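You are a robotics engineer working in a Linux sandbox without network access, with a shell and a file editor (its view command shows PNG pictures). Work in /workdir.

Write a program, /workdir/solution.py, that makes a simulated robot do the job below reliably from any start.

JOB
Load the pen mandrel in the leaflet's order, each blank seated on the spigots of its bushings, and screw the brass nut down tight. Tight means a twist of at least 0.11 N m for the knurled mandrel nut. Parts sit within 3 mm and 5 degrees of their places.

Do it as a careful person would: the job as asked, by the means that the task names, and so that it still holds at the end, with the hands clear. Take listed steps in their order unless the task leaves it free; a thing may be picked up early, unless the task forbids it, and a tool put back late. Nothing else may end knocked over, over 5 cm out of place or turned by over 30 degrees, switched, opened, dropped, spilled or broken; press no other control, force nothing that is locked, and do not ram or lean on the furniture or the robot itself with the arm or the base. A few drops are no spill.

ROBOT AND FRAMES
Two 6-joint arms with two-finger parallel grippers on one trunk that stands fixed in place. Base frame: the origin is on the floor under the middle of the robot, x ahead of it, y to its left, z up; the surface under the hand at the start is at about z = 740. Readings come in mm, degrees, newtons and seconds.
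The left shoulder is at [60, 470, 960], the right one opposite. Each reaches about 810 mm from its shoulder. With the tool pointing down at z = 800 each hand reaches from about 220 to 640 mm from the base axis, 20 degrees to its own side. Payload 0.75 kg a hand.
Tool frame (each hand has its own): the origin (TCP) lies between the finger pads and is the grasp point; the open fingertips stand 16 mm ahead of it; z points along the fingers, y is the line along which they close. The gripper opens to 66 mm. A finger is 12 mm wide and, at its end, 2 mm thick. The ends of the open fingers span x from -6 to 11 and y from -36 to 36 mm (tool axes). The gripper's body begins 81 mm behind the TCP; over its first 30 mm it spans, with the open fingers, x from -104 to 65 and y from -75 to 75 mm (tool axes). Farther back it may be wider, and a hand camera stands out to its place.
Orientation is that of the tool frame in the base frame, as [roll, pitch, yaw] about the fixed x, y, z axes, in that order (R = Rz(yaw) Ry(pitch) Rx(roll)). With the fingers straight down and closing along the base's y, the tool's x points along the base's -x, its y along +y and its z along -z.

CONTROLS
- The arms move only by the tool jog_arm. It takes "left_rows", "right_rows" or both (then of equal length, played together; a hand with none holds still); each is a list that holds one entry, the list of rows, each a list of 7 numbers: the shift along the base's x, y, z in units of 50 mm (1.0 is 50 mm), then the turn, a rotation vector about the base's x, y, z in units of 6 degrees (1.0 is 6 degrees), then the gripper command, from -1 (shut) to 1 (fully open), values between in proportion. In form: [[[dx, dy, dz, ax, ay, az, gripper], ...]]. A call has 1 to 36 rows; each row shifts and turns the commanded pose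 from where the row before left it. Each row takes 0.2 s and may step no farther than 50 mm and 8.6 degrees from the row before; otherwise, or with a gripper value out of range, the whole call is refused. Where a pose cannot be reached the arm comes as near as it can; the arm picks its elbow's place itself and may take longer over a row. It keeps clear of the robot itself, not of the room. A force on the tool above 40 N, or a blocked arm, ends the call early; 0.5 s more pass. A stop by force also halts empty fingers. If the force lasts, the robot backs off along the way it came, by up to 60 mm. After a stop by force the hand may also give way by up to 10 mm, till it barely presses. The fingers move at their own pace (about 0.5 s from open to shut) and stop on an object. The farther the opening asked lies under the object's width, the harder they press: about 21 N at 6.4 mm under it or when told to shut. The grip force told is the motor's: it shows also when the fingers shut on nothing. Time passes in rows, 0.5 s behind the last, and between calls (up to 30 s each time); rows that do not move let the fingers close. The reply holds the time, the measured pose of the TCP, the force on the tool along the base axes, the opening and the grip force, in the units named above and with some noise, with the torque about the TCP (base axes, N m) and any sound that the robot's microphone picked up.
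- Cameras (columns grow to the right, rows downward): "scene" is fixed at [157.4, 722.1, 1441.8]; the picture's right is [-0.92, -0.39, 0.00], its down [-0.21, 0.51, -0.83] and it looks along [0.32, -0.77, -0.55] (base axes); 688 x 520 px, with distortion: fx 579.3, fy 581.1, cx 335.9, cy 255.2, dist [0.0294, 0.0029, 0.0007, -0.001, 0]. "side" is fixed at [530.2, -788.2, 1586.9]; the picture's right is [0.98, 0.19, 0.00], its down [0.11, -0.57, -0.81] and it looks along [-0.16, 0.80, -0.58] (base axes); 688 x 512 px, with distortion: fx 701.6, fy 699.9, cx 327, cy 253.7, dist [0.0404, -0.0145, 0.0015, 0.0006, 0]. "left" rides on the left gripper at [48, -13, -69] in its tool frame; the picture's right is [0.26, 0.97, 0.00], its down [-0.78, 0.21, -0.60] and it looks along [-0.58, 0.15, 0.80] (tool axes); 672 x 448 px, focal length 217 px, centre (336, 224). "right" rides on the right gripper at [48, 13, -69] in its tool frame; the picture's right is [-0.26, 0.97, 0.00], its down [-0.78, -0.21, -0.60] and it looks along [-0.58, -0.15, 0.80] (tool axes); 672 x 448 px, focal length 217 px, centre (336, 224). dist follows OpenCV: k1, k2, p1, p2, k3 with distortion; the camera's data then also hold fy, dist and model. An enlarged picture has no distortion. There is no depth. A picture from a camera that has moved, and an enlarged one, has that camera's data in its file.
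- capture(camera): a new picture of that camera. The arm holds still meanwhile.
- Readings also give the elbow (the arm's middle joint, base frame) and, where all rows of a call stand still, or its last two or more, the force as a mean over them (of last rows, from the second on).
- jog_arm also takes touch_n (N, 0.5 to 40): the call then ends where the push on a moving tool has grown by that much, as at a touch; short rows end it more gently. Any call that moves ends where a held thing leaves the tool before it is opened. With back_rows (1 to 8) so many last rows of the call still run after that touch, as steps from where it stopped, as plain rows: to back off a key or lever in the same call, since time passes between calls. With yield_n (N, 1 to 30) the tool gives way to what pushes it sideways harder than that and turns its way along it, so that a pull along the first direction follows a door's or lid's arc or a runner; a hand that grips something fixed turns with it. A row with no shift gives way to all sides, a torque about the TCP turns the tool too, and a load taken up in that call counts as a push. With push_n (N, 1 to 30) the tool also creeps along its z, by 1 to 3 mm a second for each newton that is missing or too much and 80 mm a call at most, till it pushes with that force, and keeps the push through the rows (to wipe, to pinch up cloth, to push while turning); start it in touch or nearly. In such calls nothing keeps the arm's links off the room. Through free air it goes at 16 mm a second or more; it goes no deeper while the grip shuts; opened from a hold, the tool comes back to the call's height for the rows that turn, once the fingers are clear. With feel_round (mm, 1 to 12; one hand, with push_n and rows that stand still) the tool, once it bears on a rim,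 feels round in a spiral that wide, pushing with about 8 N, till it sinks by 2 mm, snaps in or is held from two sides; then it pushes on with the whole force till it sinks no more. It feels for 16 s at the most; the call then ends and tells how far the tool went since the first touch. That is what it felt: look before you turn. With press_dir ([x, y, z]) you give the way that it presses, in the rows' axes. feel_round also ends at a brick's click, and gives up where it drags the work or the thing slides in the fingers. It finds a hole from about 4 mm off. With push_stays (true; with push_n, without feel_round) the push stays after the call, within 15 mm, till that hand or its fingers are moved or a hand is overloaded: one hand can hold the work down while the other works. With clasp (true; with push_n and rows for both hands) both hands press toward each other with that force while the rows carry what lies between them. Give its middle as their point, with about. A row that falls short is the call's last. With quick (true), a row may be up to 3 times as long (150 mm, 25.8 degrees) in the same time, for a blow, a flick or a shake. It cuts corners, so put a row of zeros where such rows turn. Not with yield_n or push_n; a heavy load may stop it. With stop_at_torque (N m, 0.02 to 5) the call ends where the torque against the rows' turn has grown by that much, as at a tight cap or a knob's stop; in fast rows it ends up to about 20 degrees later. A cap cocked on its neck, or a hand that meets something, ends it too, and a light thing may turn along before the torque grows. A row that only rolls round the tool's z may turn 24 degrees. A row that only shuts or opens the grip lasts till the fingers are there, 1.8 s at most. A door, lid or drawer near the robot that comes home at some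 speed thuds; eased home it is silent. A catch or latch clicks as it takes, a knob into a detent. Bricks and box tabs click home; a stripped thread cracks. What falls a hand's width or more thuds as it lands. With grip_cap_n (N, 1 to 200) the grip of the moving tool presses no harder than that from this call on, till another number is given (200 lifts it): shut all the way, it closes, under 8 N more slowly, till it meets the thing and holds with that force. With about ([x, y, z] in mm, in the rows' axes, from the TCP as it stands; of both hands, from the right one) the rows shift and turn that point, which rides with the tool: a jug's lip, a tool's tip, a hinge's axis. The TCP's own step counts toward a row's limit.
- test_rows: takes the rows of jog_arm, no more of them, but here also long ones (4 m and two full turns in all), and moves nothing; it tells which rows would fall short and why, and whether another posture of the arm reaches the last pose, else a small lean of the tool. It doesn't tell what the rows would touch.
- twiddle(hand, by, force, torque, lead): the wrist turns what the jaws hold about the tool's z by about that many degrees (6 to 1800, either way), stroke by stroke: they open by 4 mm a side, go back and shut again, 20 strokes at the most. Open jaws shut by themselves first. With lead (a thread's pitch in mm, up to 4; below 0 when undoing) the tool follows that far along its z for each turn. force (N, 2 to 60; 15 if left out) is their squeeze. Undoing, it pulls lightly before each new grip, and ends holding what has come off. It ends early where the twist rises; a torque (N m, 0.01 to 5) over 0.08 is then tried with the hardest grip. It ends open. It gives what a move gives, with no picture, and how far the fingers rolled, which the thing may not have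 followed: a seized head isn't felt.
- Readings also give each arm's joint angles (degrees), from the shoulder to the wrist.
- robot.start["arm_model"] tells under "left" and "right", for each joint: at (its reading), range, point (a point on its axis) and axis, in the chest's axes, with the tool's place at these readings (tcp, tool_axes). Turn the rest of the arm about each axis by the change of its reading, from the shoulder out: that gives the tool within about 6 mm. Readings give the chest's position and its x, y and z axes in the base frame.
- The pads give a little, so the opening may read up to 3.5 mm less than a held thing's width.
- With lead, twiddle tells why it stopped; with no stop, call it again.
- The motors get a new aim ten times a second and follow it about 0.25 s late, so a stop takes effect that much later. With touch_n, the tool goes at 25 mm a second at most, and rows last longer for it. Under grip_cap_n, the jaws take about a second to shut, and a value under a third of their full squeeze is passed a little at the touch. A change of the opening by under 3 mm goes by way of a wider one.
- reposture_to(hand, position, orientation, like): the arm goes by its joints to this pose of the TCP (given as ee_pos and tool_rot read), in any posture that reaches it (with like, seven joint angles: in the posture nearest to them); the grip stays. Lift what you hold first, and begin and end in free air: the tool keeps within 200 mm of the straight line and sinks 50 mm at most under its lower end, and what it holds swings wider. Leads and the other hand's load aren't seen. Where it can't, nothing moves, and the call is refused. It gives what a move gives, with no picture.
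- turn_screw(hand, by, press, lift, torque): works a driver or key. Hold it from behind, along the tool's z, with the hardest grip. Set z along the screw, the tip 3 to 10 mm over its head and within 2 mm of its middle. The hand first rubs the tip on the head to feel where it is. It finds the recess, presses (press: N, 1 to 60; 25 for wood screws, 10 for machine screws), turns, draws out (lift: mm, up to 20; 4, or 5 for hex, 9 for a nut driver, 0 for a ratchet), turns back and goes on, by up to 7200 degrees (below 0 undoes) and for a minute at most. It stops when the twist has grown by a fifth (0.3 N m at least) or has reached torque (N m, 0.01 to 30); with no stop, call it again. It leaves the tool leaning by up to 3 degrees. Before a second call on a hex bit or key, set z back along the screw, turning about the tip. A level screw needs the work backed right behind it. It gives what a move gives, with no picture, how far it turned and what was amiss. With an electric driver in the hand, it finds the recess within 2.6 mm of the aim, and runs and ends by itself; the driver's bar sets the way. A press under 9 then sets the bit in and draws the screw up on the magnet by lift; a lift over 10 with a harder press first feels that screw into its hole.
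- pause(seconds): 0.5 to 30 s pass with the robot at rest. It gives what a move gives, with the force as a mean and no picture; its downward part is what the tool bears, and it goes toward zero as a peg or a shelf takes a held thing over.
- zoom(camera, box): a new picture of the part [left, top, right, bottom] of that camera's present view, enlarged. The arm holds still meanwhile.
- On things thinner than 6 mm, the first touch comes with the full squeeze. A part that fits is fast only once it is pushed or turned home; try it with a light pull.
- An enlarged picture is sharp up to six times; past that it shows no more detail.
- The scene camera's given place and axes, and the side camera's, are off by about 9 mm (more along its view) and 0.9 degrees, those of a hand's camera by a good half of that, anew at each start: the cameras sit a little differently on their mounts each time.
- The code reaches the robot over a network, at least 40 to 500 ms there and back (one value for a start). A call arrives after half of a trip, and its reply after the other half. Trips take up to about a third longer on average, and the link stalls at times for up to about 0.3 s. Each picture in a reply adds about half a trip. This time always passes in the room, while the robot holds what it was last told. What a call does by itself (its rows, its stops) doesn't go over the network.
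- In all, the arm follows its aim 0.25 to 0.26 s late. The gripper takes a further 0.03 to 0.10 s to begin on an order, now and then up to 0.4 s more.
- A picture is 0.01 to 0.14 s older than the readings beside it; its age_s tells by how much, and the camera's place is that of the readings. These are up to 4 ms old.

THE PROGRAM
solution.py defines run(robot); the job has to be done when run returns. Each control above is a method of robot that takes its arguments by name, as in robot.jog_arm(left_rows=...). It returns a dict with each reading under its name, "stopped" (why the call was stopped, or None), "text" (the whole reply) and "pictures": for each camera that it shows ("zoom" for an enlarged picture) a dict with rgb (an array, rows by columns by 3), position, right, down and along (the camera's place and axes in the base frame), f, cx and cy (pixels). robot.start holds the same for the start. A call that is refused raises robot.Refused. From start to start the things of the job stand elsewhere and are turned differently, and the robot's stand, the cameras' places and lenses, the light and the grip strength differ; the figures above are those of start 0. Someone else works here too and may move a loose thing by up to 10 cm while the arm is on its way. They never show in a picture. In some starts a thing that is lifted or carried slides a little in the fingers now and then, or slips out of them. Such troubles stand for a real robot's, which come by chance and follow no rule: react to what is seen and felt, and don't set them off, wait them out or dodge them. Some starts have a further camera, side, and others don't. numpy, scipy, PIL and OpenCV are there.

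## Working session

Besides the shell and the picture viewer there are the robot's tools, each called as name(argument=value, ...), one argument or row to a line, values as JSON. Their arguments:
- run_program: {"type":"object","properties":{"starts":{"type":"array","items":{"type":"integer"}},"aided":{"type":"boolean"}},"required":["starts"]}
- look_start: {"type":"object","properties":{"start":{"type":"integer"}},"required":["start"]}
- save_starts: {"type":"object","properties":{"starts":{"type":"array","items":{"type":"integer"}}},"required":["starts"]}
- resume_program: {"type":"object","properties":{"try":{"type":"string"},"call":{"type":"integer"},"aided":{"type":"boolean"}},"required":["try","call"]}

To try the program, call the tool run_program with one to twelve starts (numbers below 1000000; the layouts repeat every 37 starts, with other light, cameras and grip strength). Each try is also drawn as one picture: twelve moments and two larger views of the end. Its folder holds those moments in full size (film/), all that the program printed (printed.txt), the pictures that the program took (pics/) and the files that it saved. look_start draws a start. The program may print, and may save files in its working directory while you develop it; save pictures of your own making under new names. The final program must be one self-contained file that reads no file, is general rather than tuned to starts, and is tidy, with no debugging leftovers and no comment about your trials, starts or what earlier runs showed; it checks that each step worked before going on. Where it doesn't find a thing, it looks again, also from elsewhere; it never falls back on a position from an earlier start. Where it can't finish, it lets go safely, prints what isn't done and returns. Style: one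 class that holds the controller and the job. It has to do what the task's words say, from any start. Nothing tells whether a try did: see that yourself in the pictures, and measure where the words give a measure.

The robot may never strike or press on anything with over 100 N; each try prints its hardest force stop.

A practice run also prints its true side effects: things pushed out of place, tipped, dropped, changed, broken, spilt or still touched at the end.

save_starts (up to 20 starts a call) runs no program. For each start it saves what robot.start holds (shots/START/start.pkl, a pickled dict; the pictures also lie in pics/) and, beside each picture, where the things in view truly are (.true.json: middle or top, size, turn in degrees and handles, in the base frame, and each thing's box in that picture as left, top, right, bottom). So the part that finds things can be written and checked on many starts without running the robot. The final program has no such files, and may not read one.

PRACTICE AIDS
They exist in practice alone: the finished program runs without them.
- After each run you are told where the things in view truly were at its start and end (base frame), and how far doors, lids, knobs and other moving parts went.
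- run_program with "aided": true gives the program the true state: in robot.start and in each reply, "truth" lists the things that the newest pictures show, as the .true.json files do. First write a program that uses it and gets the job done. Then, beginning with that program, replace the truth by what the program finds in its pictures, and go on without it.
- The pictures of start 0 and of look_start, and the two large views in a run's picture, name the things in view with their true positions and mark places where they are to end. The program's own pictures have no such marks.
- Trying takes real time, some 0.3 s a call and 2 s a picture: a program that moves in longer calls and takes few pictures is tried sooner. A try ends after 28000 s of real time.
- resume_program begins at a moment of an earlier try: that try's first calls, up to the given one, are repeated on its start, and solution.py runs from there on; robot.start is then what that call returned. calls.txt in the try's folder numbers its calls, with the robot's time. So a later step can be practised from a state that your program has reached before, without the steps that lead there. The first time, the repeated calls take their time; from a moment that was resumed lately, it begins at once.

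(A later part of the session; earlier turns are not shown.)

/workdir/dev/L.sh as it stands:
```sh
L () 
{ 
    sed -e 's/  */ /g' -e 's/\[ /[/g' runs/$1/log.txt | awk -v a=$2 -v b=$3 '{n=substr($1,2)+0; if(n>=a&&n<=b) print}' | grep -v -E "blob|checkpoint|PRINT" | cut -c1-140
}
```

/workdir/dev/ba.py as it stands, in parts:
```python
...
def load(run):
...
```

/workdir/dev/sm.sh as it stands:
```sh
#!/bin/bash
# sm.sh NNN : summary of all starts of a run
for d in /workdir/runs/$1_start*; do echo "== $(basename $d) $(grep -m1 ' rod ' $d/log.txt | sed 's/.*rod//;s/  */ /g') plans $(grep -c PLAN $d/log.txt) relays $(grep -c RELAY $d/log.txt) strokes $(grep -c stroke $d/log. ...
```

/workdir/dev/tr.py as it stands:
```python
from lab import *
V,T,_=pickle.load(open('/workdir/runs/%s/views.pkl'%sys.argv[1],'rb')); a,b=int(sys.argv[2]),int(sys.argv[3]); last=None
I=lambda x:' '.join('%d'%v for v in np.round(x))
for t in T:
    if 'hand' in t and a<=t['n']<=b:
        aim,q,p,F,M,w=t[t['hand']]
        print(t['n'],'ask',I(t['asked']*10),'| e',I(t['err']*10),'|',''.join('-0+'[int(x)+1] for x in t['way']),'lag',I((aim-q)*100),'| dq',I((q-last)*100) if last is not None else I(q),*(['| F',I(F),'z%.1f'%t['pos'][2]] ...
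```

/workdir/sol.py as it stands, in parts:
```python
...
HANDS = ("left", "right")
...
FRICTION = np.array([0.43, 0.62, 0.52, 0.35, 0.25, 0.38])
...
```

run_program(
  starts=[78,79,93,43,44,45,47,51,53,71],
)

```text
start 78: the program ran to its end; ended at 1774 s after 1093 calls; force stops 0; side effects: none; picture: runs/037_start78/film.png
truly, at the start (base frame, mm): black spacer middle [286.0, -42.0, 747.0], turned 164.0 degrees; end bushing middle [496.0, -82.0, 747.0], turned 86.0 degrees; purple pen blank middle [575.0, -154.0, 766.0], turned 73.0 degrees; middle bushing middle [408.0, -77.0, 753.0], turned -99.0 degrees; yellow pen blank middle [386.0, -233.0, 762.0], turned 65.0 degrees; end bushing middle [458.0, -156.0, 767.0], turned -85.0 degrees; black spacer middle [344.0, -273.0, 763.0], turned -175.0 degrees; nylon washer middle [363.0, -165.0, 768.0], turned -85.0 degrees; knurled mandrel nut middle [341.0, -265.0, 748.0], turned 80.0 degrees; maple peg middle [323.0, -353.0, 784.0], turned -90.0 degrees; maple peg middle [378.0, -353.0, 784.0], turned -90.0 degrees; maple peg middle [323.0, -407.0, 784.0], turned -90.0 degrees; maple peg middle [378.0, -407.0, 784.0], turned -90.0 degrees; maple peg middle [433.0, -353.0, 784.0], turned -90.0 degrees; maple peg middle [433.0, -407.0, 784.0], turned -90.0 degrees; dowel board middle [378.0, -380.0, 749.0], turned -90.0 degrees
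truly, at the end (base frame, mm): black spacer middle [448.0, -30.0, 777.0], turned 137.0 degrees; end bushing middle [448.0, -30.0, 904.0], turned 89.0 degrees; purple pen blank middle [448.0, -30.0, 821.0], turned 89.0 degrees; middle bushing middle [448.0, -30.0, 852.0], turned -70.0 degrees; yellow pen blank middle [448.0, -30.0, 880.0], turned -180.0 degrees; end bushing middle [448.0, -30.0, 793.0], turned -49.0 degrees; black spacer middle [448.0, -30.0, 920.0], turned -55.0 degrees; nylon washer middle [448.0, -30.0, 929.0], turned -26.0 degrees; knurled mandrel nut middle [448.0, -30.0, 940.0], turned -36.0 degrees; maple peg middle [323.0, -407.0, 784.0], turned -90.0 degrees; maple peg middle [323.0, -353.0, 784.0], turned -90.0 degrees; maple peg middle [378.0, -407.0, 784.0], turned -90.0 degrees; maple peg middle [378.0, -353.0, 784.0], turned -90.0 degrees; maple peg middle [433.0, -407.0, 784.0], turned -90.0 degrees; amber pressure plate middle [313.0, 390.0, 745.0], turned -90.0 degrees; maple peg middle [433.0, -353.0, 784.0], turned -90.0 degrees

start 79: the program ran to its end; ended at 1180 s after 920 calls; force stops 0; side effects: none; picture: runs/037_start79/film.png
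truly, at the start (base frame, mm): black spacer middle [474.0, 286.0, 747.0], turned -145.0 degrees; end bushing middle [365.0, 273.0, 749.0], turned 31.0 degrees; purple pen blank middle [477.0, 56.0, 750.0], turned -14.0 degrees; middle bushing middle [313.0, 85.0, 752.0], turned -136.0 degrees; yellow pen blank middle [416.0, -29.0, 762.0], turned -125.0 degrees; end bushing middle [460.0, -128.0, 767.0], turned -100.0 degrees; black spacer middle [374.0, 10.0, 747.0], turned -129.0 degrees; nylon washer middle [365.0, -112.0, 768.0], turned -100.0 degrees; knurled mandrel nut middle [454.0, 23.0, 748.0], turned -163.0 degrees; maple peg middle [273.0, -253.0, 784.0], turned -90.0 degrees; maple peg middle [328.0, -253.0, 784.0], turned -90.0 degrees; maple peg middle [383.0, -253.0, 784.0], turned -90.0 degrees; right peg board middle [436.0, -124.0, 760.0], turned -100.0 degrees; left peg board middle [383.0, 220.0, 760.0], turned -90.0 degrees; maple peg middle [273.0, -307.0, 784.0], turned -90.0 degrees; maple peg middle [328.0, -307.0, 784.0], turned -90.0 degrees
truly, at the end (base frame, mm): black spacer middle [398.0, 70.0, 777.0], turned -60.0 degrees; end bushing middle [398.0, 70.0, 793.0], turned 42.0 degrees; purple pen blank middle [399.0, 70.0, 821.0], turned 90.0 degrees; middle bushing middle [398.0, 70.0, 852.0], turned 149.0 degrees; yellow pen blank middle [398.0, 69.0, 880.0], turned -179.0 degrees; end bushing middle [398.0, 70.0, 904.0], turned -142.0 degrees; black spacer middle [398.0, 70.0, 920.0], turned -170.0 degrees; nylon washer middle [398.0, 69.0, 929.0], turned -102.0 degrees; knurled mandrel nut middle [398.0, 70.0, 940.0], turned 145.0 degrees; mug tree post middle [363.0, -630.0, 862.0], turned -90.0 degrees; maple peg middle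 [273.0, -307.0, 784.0], turned -90.0 degrees; maple peg middle [328.0, -307.0, 784.0], turned -90.0 degrees; mug tree foot middle [348.0, -450.0, 751.0], turned -90.0 degrees; maple peg middle [383.0, -307.0, 784.0], turned -90.0 degrees; amber pressure plate middle [263.0, 490.0, 745.0], turned -90.0 degrees; maple peg middle [273.0, -253.0, 784.0], turned -90.0 degrees

start 93: the program ran to its end; ended at 1533 s after 1174 calls; force stops 0; side effects: none; picture: runs/037_start93/film.png
truly, at the start (base frame, mm): black spacer middle [339.0, 139.0, 747.0], turned 136.0 degrees; end bushing middle [561.0, 282.0, 749.0], turned -13.0 degrees; purple pen blank middle [420.0, 140.0, 766.0], turned 99.0 degrees; middle bushing middle [479.0, 152.0, 747.0], turned -74.0 degrees; yellow pen blank middle [507.0, -263.0, 762.0], turned 14.0 degrees; end bushing middle [402.0, -42.0, 767.0], turned -82.0 degrees; black spacer middle [424.0, -82.0, 747.0], turned -133.0 degrees; nylon washer middle [307.0, -56.0, 768.0], turned -82.0 degrees; knurled mandrel nut middle [531.0, -85.0, 748.0], turned -87.0 degrees; maple peg middle [358.0, -267.0, 784.0], turned -90.0 degrees; maple peg middle [413.0, -266.0, 784.0], turned -90.0 degrees; maple peg middle [358.0, -321.0, 784.0], turned -90.0 degrees; maple peg middle [468.0, -266.0, 784.0], turned -90.0 degrees; maple peg middle [413.0, -320.0, 784.0], turned -90.0 degrees; right peg board middle [378.0, -45.0, 760.0], turned -82.0 degrees; maple peg middle [468.0, -320.0, 784.0], turned -90.0 degrees
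truly, at the end (base frame, mm): black spacer middle [498.0, 70.0, 777.0], turned 42.0 degrees; end bushing middle [498.0, 70.0, 793.0], turned 87.0 degrees; purple pen blank middle [498.0, 71.0, 821.0], turned 87.0 degrees; middle bushing middle [498.0, 71.0, 852.0], turned 177.0 degrees; yellow pen blank middle [498.0, 70.0, 880.0], turned 178.0 degrees; end bushing middle [498.0, 70.0, 904.0], turned -102.0 degrees; black spacer middle [498.0, 71.0, 920.0], turned 154.0 degrees; nylon washer middle [498.0, 71.0, 929.0], turned -138.0 degrees; knurled mandrel nut middle [498.0, 70.0, 940.0], turned -123.0 degrees; mug tree post middle [463.0, -630.0, 862.0], turned -90.0 degrees; maple peg middle [358.0, -321.0, 784.0], turned -90.0 degrees; maple peg middle [413.0, -320.0, 784.0], turned -90.0 degrees; maple peg middle [358.0, -267.0, 784.0], turned -90.0 degrees; amber pressure plate middle [363.0, 490.0, 745.0], turned -90.0 degrees; maple peg middle [413.0, -266.0, 784.0], turned -90.0 degrees; mug tree foot middle [448.0, -450.0, 751.0], turned -90.0 degrees

start 43: the program ran to its end; ended at 1488 s after 1123 calls; force stops 0; side effects: none; picture: runs/037_start43/film.png
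truly, at the start (base frame, mm): black spacer middle [405.0, 358.0, 747.0], turned 112.0 degrees; end bushing middle [355.0, 344.0, 749.0], turned -146.0 degrees; purple pen blank middle [521.0, 331.0, 766.0], turned 125.0 degrees; middle bushing middle [521.0, 141.0, 752.0], turned -10.0 degrees; yellow pen blank middle [411.0, 25.0, 762.0], turned 60.0 degrees; end bushing middle [415.0, -39.0, 767.0], turned -89.0 degrees; black spacer middle [314.0, 25.0, 747.0], turned -44.0 degrees; nylon washer middle [319.0, -41.0, 768.0], turned -89.0 degrees; knurled mandrel nut middle [306.0, -126.0, 748.0], turned -126.0 degrees; mug tree post middle [363.0, -580.0, 862.0], turned -90.0 degrees; left peg board middle [383.0, 270.0, 760.0], turned -90.0 degrees; mug tree foot middle [348.0, -400.0, 751.0], turned -90.0 degrees; post board middle [328.0, -580.0, 749.0], turned -90.0 degrees; maple peg middle [273.0, -257.0, 784.0], turned -90.0 degrees; maple peg middle [328.0, -257.0, 784.0], turned -90.0 degrees; star knob middle [383.0, 485.0, 753.0], turned -90.0 degrees
truly, at the end (base frame, mm): black spacer middle [398.0, 120.0, 920.0], turned 168.0 degrees; end bushing middle [398.0, 120.0, 793.0], turned -170.0 degrees; purple pen blank middle [398.0, 119.0, 821.0], turned 0.0 degrees; middle bushing middle [398.0, 120.0, 852.0], turned -75.0 degrees; yellow pen blank middle [398.0, 120.0, 880.0], turned 89.0 degrees; end bushing middle [398.0, 120.0, 904.0], turned -59.0 degrees; black spacer middle [398.0, 120.0, 777.0], turned -123.0 degrees; nylon washer middle [398.0, 120.0, 929.0], turned -49.0 degrees; knurled mandrel nut middle [398.0, 120.0, 940.0], turned -149.0 degrees; mug tree post middle [363.0, -580.0, 862.0], turned -90.0 degrees; mug tree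 foot middle [348.0, -400.0, 751.0], turned -90.0 degrees; maple peg middle [273.0, -257.0, 784.0], turned -90.0 degrees; amber pressure plate middle [263.0, 540.0, 745.0], turned -90.0 degrees; star knob middle [383.0, 485.0, 753.0], turned -90.0 degrees; post board middle [328.0, -580.0, 749.0], turned -90.0 degrees; maple peg middle [328.0, -257.0, 784.0], turned -90.0 degrees

start 44: the program ran to its end; ended at 1240 s after 982 calls; force stops 1, the hardest at 40 N; side effects: none; picture: runs/037_start44/film.png
truly, at the start (base frame, mm): black spacer middle [302.0, 197.0, 747.0], turned -21.0 degrees; end bushing middle [521.0, 113.0, 749.0], turned -50.0 degrees; purple pen blank middle [399.0, 84.0, 766.0], turned -137.0 degrees; middle bushing middle [375.0, 231.0, 752.0], turned -15.0 degrees; yellow pen blank middle [551.0, -159.0, 762.0], turned 140.0 degrees; end bushing middle [348.0, -123.0, 767.0], turned -115.0 degrees; black spacer middle [398.0, 16.0, 747.0], turned 124.0 degrees; nylon washer middle [261.0, -84.0, 768.0], turned -115.0 degrees; knurled mandrel nut middle [460.0, 98.0, 748.0], turned 50.0 degrees; right peg board middle [326.0, -113.0, 760.0], turned -115.0 degrees; maple peg middle [323.0, -303.0, 784.0], turned -90.0 degrees; left peg board middle [433.0, 170.0, 760.0], turned -90.0 degrees; maple peg middle [378.0, -303.0, 784.0], turned -90.0 degrees; maple peg middle [323.0, -357.0, 784.0], turned -90.0 degrees; maple peg middle [433.0, -303.0, 784.0], turned -90.0 degrees; maple peg middle [378.0, -357.0, 784.0], turned -90.0 degrees
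truly, at the end (base frame, mm): black spacer middle [448.0, 20.0, 777.0], turned -106.0 degrees; end bushing middle [448.0, 20.0, 793.0], turned -7.0 degrees; purple pen blank middle [447.0, 20.0, 821.0], turned -88.0 degrees; middle bushing middle [448.0, 20.0, 852.0], turned 62.0 degrees; yellow pen blank middle [448.0, 20.0, 880.0], turned -104.0 degrees; end bushing middle [448.0, 20.0, 904.0], turned -41.0 degrees; black spacer middle [448.0, 20.0, 920.0], turned -158.0 degrees; nylon washer middle [448.0, 20.0, 929.0], turned -25.0 degrees; knurled mandrel nut middle [448.0, 20.0, 940.0], turned 75.0 degrees; maple peg middle [323.0, -357.0, 784.0], turned -90.0 degrees; maple peg middle [378.0, -357.0, 784.0], turned -90.0 degrees; maple peg middle [323.0, -303.0, 784.0], turned -90.0 degrees; mug tree post middle [413.0, -680.0, 862.0], turned -90.0 degrees; amber pressure plate middle [313.0, 440.0, 745.0], turned -90.0 degrees; maple peg middle [378.0, -303.0, 784.0], turned -90.0 degrees; maple peg middle [433.0, -357.0, 784.0], turned -90.0 degrees

start 45: the program ran to its end; ended at 1287 s after 832 calls; force stops 0; side effects: none; picture: runs/037_start45/film.png
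truly, at the start (base frame, mm): black spacer middle [352.0, -59.0, 747.0], turned -14.0 degrees; end bushing middle [241.0, -6.0, 749.0], turned -133.0 degrees; purple pen blank middle [508.0, -122.0, 766.0], turned 113.0 degrees; middle bushing middle [262.0, -64.0, 752.0], turned 89.0 degrees; yellow pen blank middle [281.0, -117.0, 762.0], turned 57.0 degrees; end bushing middle [361.0, -202.0, 767.0], turned -70.0 degrees; black spacer middle [423.0, -24.0, 755.0], turned -126.0 degrees; nylon washer middle [271.0, -235.0, 768.0], turned -70.0 degrees; knurled mandrel nut middle [306.0, -6.0, 748.0], turned -70.0 degrees; maple peg middle [328.0, -353.0, 784.0], turned -90.0 degrees; maple peg middle [383.0, -353.0, 784.0], turned -90.0 degrees; maple peg middle [273.0, -353.0, 784.0], turned -90.0 degrees; right peg board middle [339.0, -210.0, 760.0], turned -70.0 degrees; maple peg middle [328.0, -407.0, 784.0], turned -90.0 degrees; maple peg middle [383.0, -407.0, 784.0], turned -90.0 degrees; maple peg middle [273.0, -407.0, 784.0], turned -90.0 degrees
truly, at the end (base frame, mm): black spacer middle [398.0, -30.0, 777.0], turned 61.0 degrees; end bushing middle [398.0, -30.0, 793.0], turned 0.0 degrees; purple pen blank middle [398.0, -30.0, 821.0], turned 180.0 degrees; middle bushing middle [398.0, -30.0, 852.0], turned 29.0 degrees; yellow pen blank middle [398.0, -30.0, 880.0], turned 1.0 degrees; end bushing middle [398.0, -30.0, 904.0], turned 38.0 degrees; black spacer middle [423.0, -24.0, 755.0], turned -126.0 degrees; nylon washer middle [270.0, -235.0, 768.0], turned -70.0 degrees; knurled mandrel nut middle [306.0, -6.0, 748.0], turned -70.0 degrees; maple peg middle [273.0, -407.0, 784.0], turned -90.0 degrees; maple peg middle [328.0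, -407.0, 784.0], turned -90.0 degrees; maple peg middle [273.0, -353.0, 784.0], turned -90.0 degrees; maple peg middle [328.0, -353.0, 784.0], turned -90.0 degrees; maple peg middle [383.0, -407.0, 784.0], turned -90.0 degrees; maple peg middle [383.0, -353.0, 784.0], turned -90.0 degrees; amber pressure plate middle [263.0, 390.0, 745.0], turned -90.0 degrees

start 47: the program ran to its end; ended at 1336 s after 701 calls; force stops 0; side effects: none; picture: runs/037_start47/film.png
truly, at the start (base frame, mm): black spacer middle [330.0, 258.0, 747.0], turned -140.0 degrees; end bushing middle [522.0, 287.0, 749.0], turned 76.0 degrees; purple pen blank middle [395.0, 42.0, 766.0], turned -52.0 degrees; middle bushing middle [364.0, 196.0, 752.0], turned -88.0 degrees; yellow pen blank middle [482.0, 183.0, 762.0], turned 131.0 degrees; end bushing middle [464.0, -39.0, 767.0], turned -83.0 degrees; black spacer middle [374.0, -130.0, 747.0], turned -99.0 degrees; nylon washer middle [369.0, -50.0, 768.0], turned -83.0 degrees; knurled mandrel nut middle [504.0, 49.0, 748.0], turned -110.0 degrees; maple peg middle [273.0, -203.0, 784.0], turned -90.0 degrees; maple peg middle [328.0, -203.0, 784.0], turned -90.0 degrees; maple peg middle [383.0, -203.0, 784.0], turned -90.0 degrees; maple peg middle [273.0, -257.0, 784.0], turned -90.0 degrees; maple peg middle [328.0, -257.0, 784.0], turned -90.0 degrees; maple peg middle [383.0, -257.0, 784.0], turned -90.0 degrees; right peg board middle [440.0, -42.0, 760.0], turned -83.0 degrees
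truly, at the end (base frame, mm): black spacer middle [330.0, 258.0, 747.0], turned -140.0 degrees; end bushing middle [398.0, 120.0, 793.0], turned 61.0 degrees; purple pen blank middle [398.0, 119.0, 821.0], turned -91.0 degrees; middle bushing middle [348.0, -11.0, 747.0], turned 110.0 degrees; yellow pen blank middle [482.0, 183.0, 762.0], turned 131.0 degrees; end bushing middle [464.0, -39.0, 767.0], turned -83.0 degrees; black spacer middle [398.0, 120.0, 777.0], turned -128.0 degrees; nylon washer middle [369.0, -50.0, 768.0], turned -83.0 degrees; knurled mandrel nut middle [504.0, 49.0, 748.0], turned -110.0 degrees; mug tree post middle [363.0, -580.0, 862.0], turned -90.0 degrees; amber pressure plate middle [263.0, 540.0, 745.0], turned -90.0 degrees; star knob middle [383.0, 485.0, 753.0], turned -90.0 degrees; mug tree foot middle [348.0, -400.0, 751.0], turned -90.0 degrees; maple peg middle [273.0, -257.0, 784.0], turned -90.0 degrees; maple peg middle [328.0, -257.0, 784.0], turned -90.0 degrees; post board middle [328.0, -580.0, 749.0], turned -90.0 degrees

start 51: the program ran to its end; ended at 1849 s after 1020 calls; force stops 0; side effects: none; picture: runs/037_start51/film.png
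truly, at the start (base frame, mm): black spacer middle [503.0, 219.0, 747.0], turned -166.0 degrees; end bushing middle [235.0, 217.0, 747.0], turned -136.0 degrees; purple pen blank middle [502.0, 349.0, 766.0], turned -130.0 degrees; middle bushing middle [440.0, 299.0, 752.0], turned 128.0 degrees; yellow pen blank middle [399.0, 54.0, 762.0], turned 81.0 degrees; end bushing middle [347.0, -48.0, 767.0], turned -94.0 degrees; black spacer middle [419.0, -110.0, 747.0], turned 18.0 degrees; nylon washer middle [251.0, -41.0, 768.0], turned -94.0 degrees; knurled mandrel nut middle [311.0, 70.0, 748.0], turned -20.0 degrees; maple peg middle [273.0, -203.0, 784.0], turned -90.0 degrees; maple peg middle [328.0, -203.0, 784.0], turned -90.0 degrees; left peg board middle [370.0, 255.0, 760.0], turned -86.0 degrees; right peg board middle [323.0, -46.0, 760.0], turned -94.0 degrees; maple peg middle [383.0, -203.0, 784.0], turned -90.0 degrees; maple peg middle [273.0, -257.0, 784.0], turned -90.0 degrees; maple peg middle [328.0, -257.0, 784.0], turned -90.0 degrees
truly, at the end (base frame, mm): black spacer middle [398.0, 120.0, 777.0], turned 167.0 degrees; end bushing middle [398.0, 120.0, 793.0], turned -64.0 degrees; purple pen blank middle [399.0, 120.0, 821.0], turned 93.0 degrees; middle bushing middle [398.0, 120.0, 852.0], turned 112.0 degrees; yellow pen blank middle [398.0, 120.0, 880.0], turned 4.0 degrees; end bushing middle [398.0, 120.0, 904.0], turned -110.0 degrees; black spacer middle [398.0, 120.0, 920.0], turned -72.0 degrees; nylon washer middle [398.0, 120.0, 929.0], turned -26.0 degrees; knurled mandrel nut middle [398.0, 120.0, 940.0], turned -78.0 degrees; mug tree post middle [363.0, -580.0, 862.0], turned -90.0 degrees; mug tree foot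 middle [348.0, -400.0, 751.0], turned -90.0 degrees; maple peg middle [273.0, -257.0, 784.0], turned -90.0 degrees; post board middle [328.0, -580.0, 749.0], turned -90.0 degrees; maple peg middle [328.0, -257.0, 784.0], turned -90.0 degrees; amber pressure plate middle [263.0, 540.0, 745.0], turned -90.0 degrees; star knob middle [383.0, 485.0, 753.0], turned -90.0 degrees

start 53: the program ran to its end; ended at 2329 s after 1288 calls; force stops 0; side effects: none; picture: runs/037_start53/film.png
truly, at the start (base frame, mm): black spacer middle [351.0, 41.0, 747.0], turned -23.0 degrees; end bushing middle [464.0, 177.0, 767.0], turned 171.0 degrees; purple pen blank middle [238.0, 211.0, 750.0], turned 100.0 degrees; middle bushing middle [286.0, 1.0, 752.0], turned -176.0 degrees; yellow pen blank middle [251.0, -96.0, 762.0], turned -91.0 degrees; end bushing middle [449.0, -91.0, 767.0], turned -90.0 degrees; black spacer middle [512.0, 35.0, 747.0], turned -71.0 degrees; nylon washer middle [353.0, -91.0, 768.0], turned -90.0 degrees; knurled mandrel nut middle [469.0, -25.0, 748.0], turned -159.0 degrees; maple peg middle [273.0, -253.0, 784.0], turned -90.0 degrees; maple peg middle [328.0, -253.0, 784.0], turned -90.0 degrees; maple peg middle [383.0, -253.0, 784.0], turned -90.0 degrees; maple peg middle [273.0, -307.0, 784.0], turned -90.0 degrees; maple peg middle [328.0, -307.0, 784.0], turned -90.0 degrees; left peg board middle [392.0, 177.0, 760.0], turned -79.0 degrees; right peg board middle [425.0, -91.0, 760.0], turned -90.0 degrees
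truly, at the end (base frame, mm): black spacer middle [398.0, 70.0, 920.0], turned 16.0 degrees; end bushing middle [398.0, 70.0, 793.0], turned -58.0 degrees; purple pen blank middle [398.0, 70.0, 821.0], turned 90.0 degrees; middle bushing middle [398.0, 70.0, 852.0], turned 137.0 degrees; yellow pen blank middle [397.0, 70.0, 880.0], turned -91.0 degrees; end bushing middle [398.0, 70.0, 904.0], turned -121.0 degrees; black spacer middle [398.0, 70.0, 777.0], turned -99.0 degrees; nylon washer middle [398.0, 70.0, 929.0], turned -139.0 degrees; knurled mandrel nut middle [398.0, 70.0, 940.0], turned 132.0 degrees; mug tree post middle [363.0, -630.0, 862.0], turned -90.0 degrees; maple peg middle [273.0, -307.0, 784.0], turned -90.0 degrees; maple peg middle [328.0, -307.0, 784.0], turned -90.0 degrees; mug tree foot middle [348.0, -450.0, 751.0], turned -90.0 degrees; amber pressure plate middle [263.0, 490.0, 745.0], turned -90.0 degrees; maple peg middle [383.0, -307.0, 784.0], turned -90.0 degrees; star knob middle [383.0, 435.0, 753.0], turned -90.0 degrees

start 71: the program ran to its end; ended at 1322 s after 960 calls; force stops 0; side effects: none; picture: runs/037_start71/film.png
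truly, at the start (base frame, mm): black spacer middle [285.0, -6.0, 747.0], turned -154.0 degrees; end bushing middle [466.0, 306.0, 747.0], turned 151.0 degrees; purple pen blank middle [327.0, 98.0, 750.0], turned 178.0 degrees; middle bushing middle [522.0, -53.0, 752.0], turned 48.0 degrees; yellow pen blank middle [376.0, -186.0, 750.0], turned -107.0 degrees; end bushing middle [452.0, -112.0, 767.0], turned -89.0 degrees; black spacer middle [525.0, 75.0, 747.0], turned -56.0 degrees; nylon washer middle [356.0, -114.0, 768.0], turned -89.0 degrees; knurled mandrel nut middle [285.0, 98.0, 748.0], turned -108.0 degrees; maple peg middle [273.0, -253.0, 784.0], turned -90.0 degrees; maple peg middle [328.0, -253.0, 784.0], turned -90.0 degrees; maple peg middle [383.0, -253.0, 784.0], turned -90.0 degrees; maple peg middle [273.0, -307.0, 784.0], turned -90.0 degrees; maple peg middle [328.0, -307.0, 784.0], turned -90.0 degrees; right peg board middle [428.0, -112.0, 760.0], turned -89.0 degrees; maple peg middle [383.0, -307.0, 784.0], turned -90.0 degrees
truly, at the end (base frame, mm): black spacer middle [398.0, 70.0, 777.0], turned -131.0 degrees; end bushing middle [398.0, 70.0, 793.0], turned -37.0 degrees; purple pen blank middle [399.0, 70.0, 821.0], turned 3.0 degrees; middle bushing middle [398.0, 70.0, 852.0], turned 29.0 degrees; yellow pen blank middle [273.0, 3.0, 750.0], turned 90.0 degrees; end bushing middle [452.0, -112.0, 767.0], turned -89.0 degrees; black spacer middle [525.0, 75.0, 747.0], turned -56.0 degrees; nylon washer middle [356.0, -114.0, 768.0], turned -89.0 degrees; knurled mandrel nut middle [285.0, 98.0, 748.0], turned -108.0 degrees; mug tree post middle [363.0, -630.0, 862.0], turned -90.0 degrees; maple peg middle [273.0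, -307.0, 784.0], turned -90.0 degrees; maple peg middle [328.0, -307.0, 784.0], turned -90.0 degrees; amber pressure plate middle [263.0, 490.0, 745.0], turned -90.0 degrees; mug tree foot middle [348.0, -450.0, 751.0], turned -90.0 degrees; maple peg middle [383.0, -307.0, 784.0], turned -90.0 degrees; star knob middle [383.0, 435.0, 753.0], turned -90.0 degrees
```

```bash
cd /workdir; sort -n /tmp/mem.txt | tail -1; dev/sm.sh 037
```

```text
2474
== 037_start43  [405.3 113.7 944.2] 496.15 plans 11 relays 0 strokes 11  left 0.00  [1123 1488] cpu 125.39
[425 489] TROUBLE in advance Runtime the fingers met something on their way down to the yellow blank
[511 642] RECOVERED 4
[855 964] TROUBLE in advance Runtime the fingers met something on their way down to the nut
[913 1086] RECOVERED 8
[1123 1488] PRINT The mandrel is loaded and the nut is tight.
== 037_start44  [448.6 15.2 941.5] 598.17 plans 9 relays 0 strokes 20  left 32.00  [982 1240] cpu 88.28
[510 565] SAYS jog_arm ['stopped in row 1 (right hand): the force on the tool passed its limit at 40 N (the readings are from after the stop); the com
[510 565] TROUBLE in advance Runtime the right arm stopped: stopped in row 1 (right hand): the force on the tool passed its limit at 40 N (the reading
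[532 594] RECOVERED 5
[982 1240] PRINT The mandrel is loaded and the nut is tight.
== 037_start45  [393.7 -32.9 941.1] 549.92 plans 6 relays 0 strokes 0  [832 1287] cpu 181.87
[523 625] TROUBLE in choose Runtime the spacer lies where neither hand can take it
[625 850] RECOVERED 6
[625 850] TROUBLE in advance Runtime the spacer is nowhere to be seen
[724 1045] RECOVERED 6
[724 1045] TROUBLE in advance Runtime the spacer is nowhere to be seen
[826 1260] RECOVERED 6
[826 1260] TROUBLE in choose Runtime the spacer lies where neither hand can take it
[832 1287] PRINT Not in place: spacer, washer, nut.
== 037_start47  [397.8 115.2 943.2] 489.89 plans 6 relays 0 strokes 0  [701 1336] cpu 151.79
[102 235] TROUBLE in advance Runtime the fingers met something on their way down to the spacer
[204 451] RECOVERED 0
[429 763] TROUBLE in advance Runtime the middle bushing is no longer where it was seen
[519 963] RECOVERED 3
[580 1060] SAYS jog_arm ['heard: thud']
[582 1063] TROUBLE in advance Runtime the middle bushing is not seen on the rod
[695 1312] RECOVERED 3
[695 1312] TROUBLE in advance Runtime the middle bushing is nowhere to be seen
[701 1336] PRINT Not in place: middle bushing, yellow blank, end bushing, spacer, washer, nut.
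== 037_start51  [398.5 123.3 944.3] 484.51 plans 11 relays 1 strokes 14  left 0.00  [1020 1849] cpu 127.58
[753 1195] TROUBLE in advance Runtime the nut is no longer where it was seen
[811 1341] RECOVERED 8
[1020 1849] PRINT The mandrel is loaded and the nut is tight.
== 037_start53  [399. 71.9 946.6] 522.85 plans 13 relays 1 strokes 15  left 0.00  [1288 2328] cpu 173.56
[254 447] TROUBLE in advance Runtime the rod's tip cannot be made out
[376 694] RECOVERED 2
[765 1238] TROUBLE in advance Runtime the fingers met something on their way down to the washer
[836 1406] RECOVERED 7
[929 1540] TROUBLE in advance Runtime the fingers met something on their way down to the nut
[989 1690] RECOVERED 8
[1288 2328] PRINT The mandrel is loaded and the nut is tight.
== 037_start71  [396.4 66.3 940. ] 525.49 plans 8 relays 0 strokes 0  [960 1322] cpu 134.15
[509 591] TROUBLE in advance Runtime the rod's tip cannot be made out
[613 773] RECOVERED 4
[650 826] TROUBLE in advance Runtime the rod's tip cannot be made out
[752 1001] RECOVERED 4
[789 1053] TROUBLE in advance Runtime the rod's tip cannot be made out
[892 1231] RECOVERED 4
[936 1289] TROUBLE in advance Runtime the rod's tip cannot be made out
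[960 1322] PRINT Not in place: yellow blank, end bushing, spacer, washer, nut.
== 037_start78  [444.5 -31.7 942.5] 583.04 plans 12 relays 2 strokes 20  right 24.00  [1093 1774] cpu 141.54
[763 1076] TROUBLE in advance Runtime the nut is no longer where it was seen
[821 1214] RECOVERED 8
[1093 1774] PRINT The mandrel is loaded and the nut is tight.
== 037_start79  [398.1 70.4 942. ] 523.42 plans 10 relays 1 strokes 11  left 0.00  [920 1180] cpu 105.85
[920 1180] PRINT The mandrel is loaded and the nut is tight.
== 037_start93  [498.2 66.8 945.3] 595.43 plans 11 relays 2 strokes 22  left 32.00  [1174 1533] cpu 102.17
[1174 1533] PRINT The mandrel is loaded and the nut is tight.
```

```bash
cd /workdir; . dev/L.sh; L 037_start43 395 425 | tail -6; L 037_start43 825 855 | tail -6; L 037_start47 78 102 | tail -6;  L 037_start53 735 765 | tail -6; L 037_start53 900 929 | tail -6; cd dev; python3 tr.py 037_start43 414 425 F; python3 tr.py 037_start53 753 765 F
```

```text
[397 461] PLAN yellow blank left (270, 8, 0) 0.01 up1.0
[399 468] fit#28 refit 1 sc 0.91 sz-0.3 d [-0.8 -1.5 -3.6] tilt0.8 tool [14.8 -2.9 80.4]
[407 475] glide 8 err [0.1 0.2 1. ] tilt1.1
[408 475] fit#29 refit 2 sc 0.91 sz-1.1 d [-0.5 -0.3 1.6] tilt0.8 tool [6.1 -0.3 39.1]
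[425 489] glide 17 err [1.5 0.2 3.4] tilt1.5
[425 489] TROUBLE in advance Runtime the fingers met something on their way down to the yellow blank
[837 949] glide 13 err [-1.6 1.7 -1.3] tilt2.4
[838 949] fit#61 refit 2 sc 0.73 sz-0.3 d [-0.1 -0.1 -0.3] tilt0.7 tool [7. 1.1 29. ]
[855 964] glide 17 err [-1. -0.3 5.3] tilt2.5
[855 964] TROUBLE in advance Runtime the fingers met something on their way down to the nut
[79 208] fit#0 refit 1 sc 0.81 sz-0.4 d [-0.8 -2.1 -5.4] tilt0.6 tool [43.4 -2.8 64.6]
[88 219] glide 9 err [-0.5 -0.1 1.7] tilt0.8
[89 219] fit#1 refit 2 sc 0.80 sz0.3 d [0.4 -0.4 -0.8] tilt0.5 tool [15. 0.8 29.6]
[102 235] glide 13 err [-0.7 0.1 3.2] tilt1.0
[102 235] TROUBLE in advance Runtime the fingers met something on their way down to the spacer
[736 1191] PLAN washer left (330, 35, 0) 0.04 up1.0
[739 1206] fit#56 refit 1 sc 0.83 sz-0.1 d [-1.3 -2.8 -2.3] tilt0.4 tool [38. 3.1 62.2]
[746 1215] glide 7 err [-0.7 0.5 1.8] tilt0.5
[747 1215] fit#57 refit 2 sc 0.86 sz0.4 d [0.3 -0.2 -0.6] tilt0.5 tool [14.1 -0.2 29.6]
[765 1238] glide 18 err [-0.2 -0.7 3.8] tilt1.3
[765 1238] TROUBLE in advance Runtime the fingers met something on their way down to the washer
[900 1495] PLAN nut right (90, 35, 0) 2.99 up1.0
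[903 1508] fit#67 refit 1 sc 0.78 sz-0.2 d [1.6 0.1 -2.2] tilt0.8 tool [33.9 -1.8 57.5]
[910 1517] glide 7 err [-0.2 -0.3 2.5] tilt0.6
[911 1517] fit#68 refit 2 sc 0.76 sz-0.5 d [0.1 -0.4 0.3] tilt1.0 tool [14.9 -0.4 28.6]
[929 1540] glide 18 err [4.8 3.4 6.9] tilt1.0
[929 1540] TROUBLE in advance Runtime the fingers met something on their way down to the nut
414 ask 8 11 -30 | e 10 0 12 | 00++-0 lag -13 29 61 17 -23 -8 | dq -52 51 62 2 58 -22 | F 2 -2 2 z778.1
415 ask -10 0 -30 | e -7 8 -23 | 00+--0 lag -17 20 7 -20 25 -21 | dq 4 5 102 -37 -120 12 | F 2 -2 2 z772.7
416 ask 7 -8 9 | e -10 7 -14 | 0000-0 lag -14 18 14 -14 -43 -12 | dq -3 2 7 0 -9 -3 | F -2 2 2 z772.2
417 ask 10 -7 14 | e 4 11 -10 | 000+-0 lag -15 19 19 11 -58 -12 | dq 2 -1 -5 38 -5 0 | F -3 4 2 z772.7
418 ask -4 -11 10 | e -1 -12 -8 | 000--0 lag -16 24 9 -3 -3 -14 | dq 1 -4 9 -61 -54 1 | F -1 1 1 z772.8
419 ask 1 12 8 | e -2 12 -11 | 000++0 lag -15 21 13 17 -6 -10 | dq -1 3 -4 47 57 -3 | F -1 1 1 z772.5
420 ask 2 -12 11 | e -6 -11 -10 | 000--0 lag -13 22 9 -2 -4 -2 | dq -3 -2 4 -49 -48 -8 | F 0 1 2 z772.7
421 ask 6 11 10 | e 1 16 -11 | 000++0 lag -13 19 19 5 -17 -7 | dq 1 4 -9 70 58 5 | F -3 2 2 z772.6
422 ask -1 -16 11 | e 1 -14 19 | 00--+0 lag -14 17 -13 -5 1 -16 | dq 1 2 -64 -62 34 9 | F -6 6 0 z775.5
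423 ask -1 14 -19 | e 9 2 21 | 000++0 lag -12 17 -15 3 28 -14 | dq -2 -1 -6 57 34 -1 | F -2 3 1 z775.8
424 ask -9 -2 -15 | e -4 -2 14 | 000-+0 lag -15 13 -6 -9 16 -16 | dq 2 4 -9 -52 22 1 | F -5 4 1 z775.6
425 ask 4 2 -14 | e 15 2 28 | 000+00 lag -15 -7 62 -4 -55 -21 | dq 0 19 -68 57 65 6 | F -6 8 0 z777.0
753 ask -2 10 -30 | e 0 -7 0 | 0+000- lag 13 51 43 20 -22 -43 | dq -69 53 65 35 39 -63 | F -3 10 3 z777.3
754 ask 0 7 -30 | e 6 -6 15 | 0+0+-- lag 8 73 21 31 -10 -35 | dq 5 18 0 24 -22 -22 | F -3 7 3 z775.7
755 ask -6 6 -28 | e -2 -15 15 | 0+0-00 lag 11 73 20 -39 22 -2 | dq -3 12 1 -12 -32 -14 | F 1 0 2 z774.5
756 ask 2 15 -19 | e -9 1 6 | 000-++ lag 8 25 12 7 38 16 | dq 4 0 7 -51 32 36 | F -2 4 0 z773.2
757 ask 9 -1 -14 | e 3 -20 29 | 00++-- lag 9 20 114 72 -59 -75 | dq -2 4 -14 63 -43 5 | F -1 0 1 z774.7
758 ask -3 20 -20 | e -2 3 13 | 000-+0 lag 10 16 41 -16 -10 -18 | dq -1 5 -20 -53 94 3 | F -3 9 3 z773.9
759 ask 2 -3 -15 | e 9 -11 32 | 000000 lag 9 16 41 -45 25 3 | dq 2 0 -20 31 -15 -18 | F 0 0 0 z775.6
760 ask -9 11 -27 | e 4 1 22 | 000-++ lag 9 21 11 -71 35 56 | dq 0 -6 10 -26 26 13 | F -4 8 1 z775.1
761 ask -4 -1 -23 | e 16 -30 38 | 00++-- lag 11 13 120 6 -35 -61 | dq -2 8 -11 78 -78 4 | F 1 -5 2 z776.6
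762 ask -16 30 -30 | e 1 -4 17 | 000-++ lag 9 16 27 -30 28 26 | dq 2 -3 -6 -108 85 25 | F -3 8 1 z775.2
763 ask -1 4 -24 | e -1 -7 29 | 000-++ lag 9 14 40 -27 19 38 | dq -1 2 -19 -28 21 12 | F -2 7 1 z775.7
764 ask 1 7 -27 | e 0 -6 27 | 000-++ lag 8 14 22 -47 48 51 | dq 1 1 -1 -1 0 2 | F 0 2 0 z775.7
765 ask 0 6 -27 | e -2 -7 26 | 000-++ lag 10 14 19 -65 55 71 | dq -2 0 2 2 -1 -4 | F -1 2 0 z775.6
```

```bash
cd /workdir/dev; cat > t32.py <<'E'
from lab import *
import glob
np.set_printoptions(precision=2)
for f in sorted(glob.glob('/workdir/runs/037_start*/views.pkl')):
    T=pickle.load(open(f,'rb'))[1]; B={h:[[] for _ in range(6)] for h in HANDS}; prev=None; last={}
    for a,b in zip(T,T[1:]):
        if 'hand' not in b or b['n']!=a['n']+1: last={}; continue
        h=b['hand']; aim,q=b[h][:2]; dq=q-a[h][1]; lag=aim-q; w=b['way']
        for j in range(6):
            if dq[j]*w[j]>0.2:
                if j in last and last[j][0]!=w[j]:
                    w0,l0=last[j]; B[h][j].append((lag[j]+0.6*(l0-w0*FRICTION[j])-l0)/(w[j]-w0))
                last[j]=(w[j],lag[j])
    print(f.split('/')[3][4:],' | '.join(' '.join('%2d±%-2d'%(100*np.median(x),100*1.48*np.median(np.abs(x-np.median(x)))) if len(x)>3 else '  -  ' for x in B[h]) for h in HANDS))
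print(FRICTION)
E
python3 t32.py
```

```text
start43   -   62±7  46±18 16±9   9±11 22±11 |   -     -     -     -     -     -  
start44   -     -   37±18 13±12 12±13 21±11 |   -     -     -   25±13 18±7  19±17
start45   -     -     -   20±6    -     -   |   -     -   38±11 16±8   8±9  20±18
start47   -     -     -   19±7  12±13 19±9  |   -     -     -     -     -     -  
start51   -   65±5  55±10 16±9  13±9  17±9  |   -     -     -   14±10  8±15 11±19
start53   -     -     -   19±9  10±14 17±12 |   -     -   50±14 17±10  5±9  20±10
start71   -     -   47±12 20±10 13±9  24±7  |   -     -   39±8  16±11  9±11 18±8 
start78   -     -     -     -     -     -   |   -     -   36±12 14±10 12±10 17±14
start79   -     -   37±12 18±11  7±14 26±6  |   -     -   43±8  18±11  6±10 20±12
start93   -   73±7  47±13 20±9  14±13 20±11 |   -     -   34±12 18±9  15±9  23±11
[0.43 0.62 0.52 0.35 0.25 0.38]
```

```bash
cd /workdir; . dev/L.sh; L 037_start44 488 532 | cut -c1-130; echo; L 037_start47 385 429| tail -9;  L 037_start47 519 582; echo;  L 037_start51 715 753 | tail -7; L 037_start78 730 763 | tail -7; echo;  L 037_start53 225 254 | tail -8; echo; L 037_start71 475 509 | tail -8
```

```text
[491 550] glide 5 err [-0.6 0.3 -2.8] tilt2.9
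[499 556] glide 8 err [-0.8 0.4 3.8] tilt4.0
[504 560] glide 5 err [-0.5 0.2 -3.7] tilt4.1
[508 563] glide 4 err [-0.2 -0.3 3.4] tilt4.2
[510 565] SAYS jog_arm ['stopped in row 1 (right hand): the force on the tool passed its limit at 40 N (the readings are from afte
[510 565] TROUBLE in advance Runtime the right arm stopped: stopped in row 1 (right hand): the force on the tool passed its limit 
[517 580] fit#35 seen_on_rod 1 sc 0.12 sz-0.2 d [-4.2 -1. -3. ] tilt1.0 tool [42.7 -0.7 63.1]
[530 592] glide 13 err [0.2 0.6 2.3] tilt3.0
[531 592] fit#36 seen_on_rod 1 sc 0.73 sz-0.2 d [-1.6 -0.8 -2.8] tilt0.2 tool [18. -1.9 30.3]
[532 594] RECOVERED 5
[532 594] PLAN end bushing right (315, 30, 0) 0.90 up1.0

[412 735] glide 2 err [-0.4 0.6 -1.3] tilt1.7
[416 740] glide 4 err [-0.2 0.4 1.3] tilt0.3
[416 740] feel True 6 err [-0.2 0.4 -5.2] stall 1 1.25 F [1.1, -1.1, 0.8] rimz 796.63
[418 741] fit#24 seen_on_rod 1 sc 0.86 sz0.2 d [-0.7 0.4 -0.2] tilt0.5 tool [11.1 2.1 24.3]
[419 745] PLAN middle bushing left (240, 15, 0) 0.18 up1.0
[421 754] fit#25 refit 1 sc 0.50 sz0.1 d [-2.4 -0.8 2.2] tilt1.1 tool [12.3 -6.9 62. ]
[428 763] glide 7 err [-0.3 -0.2 0.9] tilt0.8
[429 763] fit#26 refit 2 sc 0.06 sz1.2 d [7. 12.5 26.6] tilt4.7 tool [14.3 0.2 -1.2]
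[429 763] TROUBLE in advance Runtime the middle bushing is no longer where it was seen
[519 963] STOCK ye[483 182 760] nu[505 48 747] sp[330 254 746] mi[283 227 748] en[465 -41 765] wa[370 -53 769]
[519 963] rod [398.4 113.6 934.4] 491.42
[519 963] RECOVERED 3
[519 963] PLAN middle bushing left (0, 80, 0) 1.14 up-0.0
[521 984] fit#29 refit 1 sc 0.50 sz-0.4 d [-3.1 1.7 -4.6] tilt88.5 tool [-4.5 2.6 63. ]
[528 993] glide 7 err [1.2 -0.3 1.7] tilt0.2
[529 993] fit#30 refit 2 sc 0.49 sz-0.1 d [-0.1 0.2 -0.5] tilt88.4 tool [-0.6 0.7 31.2]
[542 1010] glide 13 err [0.9 0.4 2.1] tilt1.9
[548 1017] glide 5 err [0.2 -0.3 -0.8] tilt1.1
[551 1026] fit#31 look_in_hand 1 sc 0.48 sz-0.0 d [-0.9 0.6 0.6] tilt1.1 tool [1.8 -1.1 13.2]
[552 1026] fit#32 see_tip 1 sc 0.54 sz-0.3 d [-3.5 -0.3 -1. ] tilt0.0 tool [58.1 1.5 25.2]
[561 1038] glide 9 err [-0.3 0.6 0.8] tilt1.2
[562 1038] fit#33 see_tip 2 sc 0.39 sz-0.3 d [-8.6 -14.2 -6.1] tilt0.0 tool [24.8 2.3 34.3]
[563 1038] fit#34 look_in_hand 1 sc 0.48 sz0.0 d [-0.3 -0.1 -0.8] tilt0.4 tool [2.5 -1.2 13.6]
[567 1044] glide 4 err [-0.4 0.1 -1.2] tilt0.9
[571 1049] glide 4 err [0.5 -0.2 0.5] tilt0.9
[571 1049] feel True 8 err [0.5 -0.2 -7.5] stall 1 -0.20 F [-4.9, 2.9, 1.3] rimz 927.28
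[579 1058] glide 8 err [-0.9 1. 2.4] tilt1.0
[580 1060] SAYS jog_arm ['heard: thud']
[581 1060] fit#35 seen_on_rod 1 sc 0.19 sz0.1 d [-4. 3.1 10.9] tilt9.8 tool [12.7 -5.2 16. ]
[582 1063] TROUBLE in advance Runtime the middle bushing is not seen on the rod

[740 1175] feel True 5 err [-0.1 -0.6 -6.5] stall 0 F [1.4, -2.5, 2.5] rimz 937.83
[742 1177] fit#57 seen_on_rod 1 sc 0.71 sz0.0 d [-0.4 -0.3 -1.4] tilt0.3 tool [3.9 -0.5 12.1]
[743 1180] PLAN nut left (0, 8, 0) 0.40 up1.0
[745 1186] fit#58 refit 1 sc 0.72 sz0.2 d [1.6 0. 3.3] tilt0.7 tool [10.3 7.1 64.7]
[752 1195] glide 7 err [0.8 0.5 1. ] tilt1.0
[753 1195] fit#59 refit 2 sc 0.16 sz0.6 d [-7.6 -3.1 16.9] tilt1.2 tool [11. -3.6 13.2]
[753 1195] TROUBLE in advance Runtime the nut is no longer where it was seen
[754 1061] glide 6 err [-0. -0.3 -0.2] tilt0.3
[754 1061] feel True 16 err [-0. -0.3 -8.2] stall 1 8.42 F [4.6, 4.7, 0.9] rimz 937.55
[758 1066] glide 4 err [-0. -0.3 -2.6] tilt0.7
[760 1067] fit#59 seen_on_rod 1 sc 0.67 sz0.2 d [-0.1 -0.6 0. ] tilt0.2 tool [5.3 -0.2 19.9]
[761 1069] PLAN nut right (315, 22, 0) 1.55 up1.0
[763 1076] fit#60 refit 1 sc 0.05 sz0.1 d [-3.4 6.3 -2.9] tilt2.0 tool [31. -0.6 64.5]
[763 1076] TROUBLE in advance Runtime the nut is no longer where it was seen

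[227 410] fit#15 refit 2 sc 0.94 sz0.2 d [0. 0.3 -0.1] tilt89.9 tool [8.5 -0.7 33.8]
[235 420] glide 8 err [0.4 -0.1 -0.5] tilt0.7
[241 428] glide 5 err [0.4 -0.5 -1.8] tilt0.9
[244 436] fit#16 look_in_hand 1 sc 1.06 sz0.0 d [-0.2 -0.3 -2.4] tilt1.7 tool [19.9 -0.3 15.7]
[245 436] fit#17 see_tip 1 sc 0.00 sz0.0 d [0. 0. 0.] tilt0.0 tool [84.8 1.9 38.4]
[253 447] glide 8 err [-0.7 -0.6 -0.7] tilt1.1
[254 447] fit#18 see_tip 2 sc 0.34 sz-0.2 d [2.4 -1.3 0.1] tilt0.0 tool [53.2 -1.3 31.4]
[254 447] TROUBLE in advance Runtime the rod's tip cannot be made out

[480 563] fit#29 refit 2 sc 0.96 sz-0.1 d [-0.5 0.3 0. ] tilt89.5 tool [9.5 -0.3 29.1]
[489 571] glide 9 err [-0.1 -0.7 0.3] tilt0.9
[495 576] glide 5 err [-0.6 0.9 -2.1] tilt0.8
[498 583] fit#30 look_in_hand 1 sc 0.98 sz-0.0 d [1. 0.8 -2.9] tilt1.5 tool [15.8 0.9 13.9]
[499 583] fit#31 see_tip 1 sc 0.00 sz0.0 d [0. 0. -0.] tilt0.0 tool [78. 1.9 24.8]
[508 591] glide 9 err [-0. -1.1 -0.5] tilt1.0
[509 591] fit#32 see_tip 2 sc 0.28 sz-0.3 d [2.7 -0.3 -1.2] tilt0.0 tool [44.4 1.1 22.3]
[509 591] TROUBLE in advance Runtime the rod's tip cannot be made out
```

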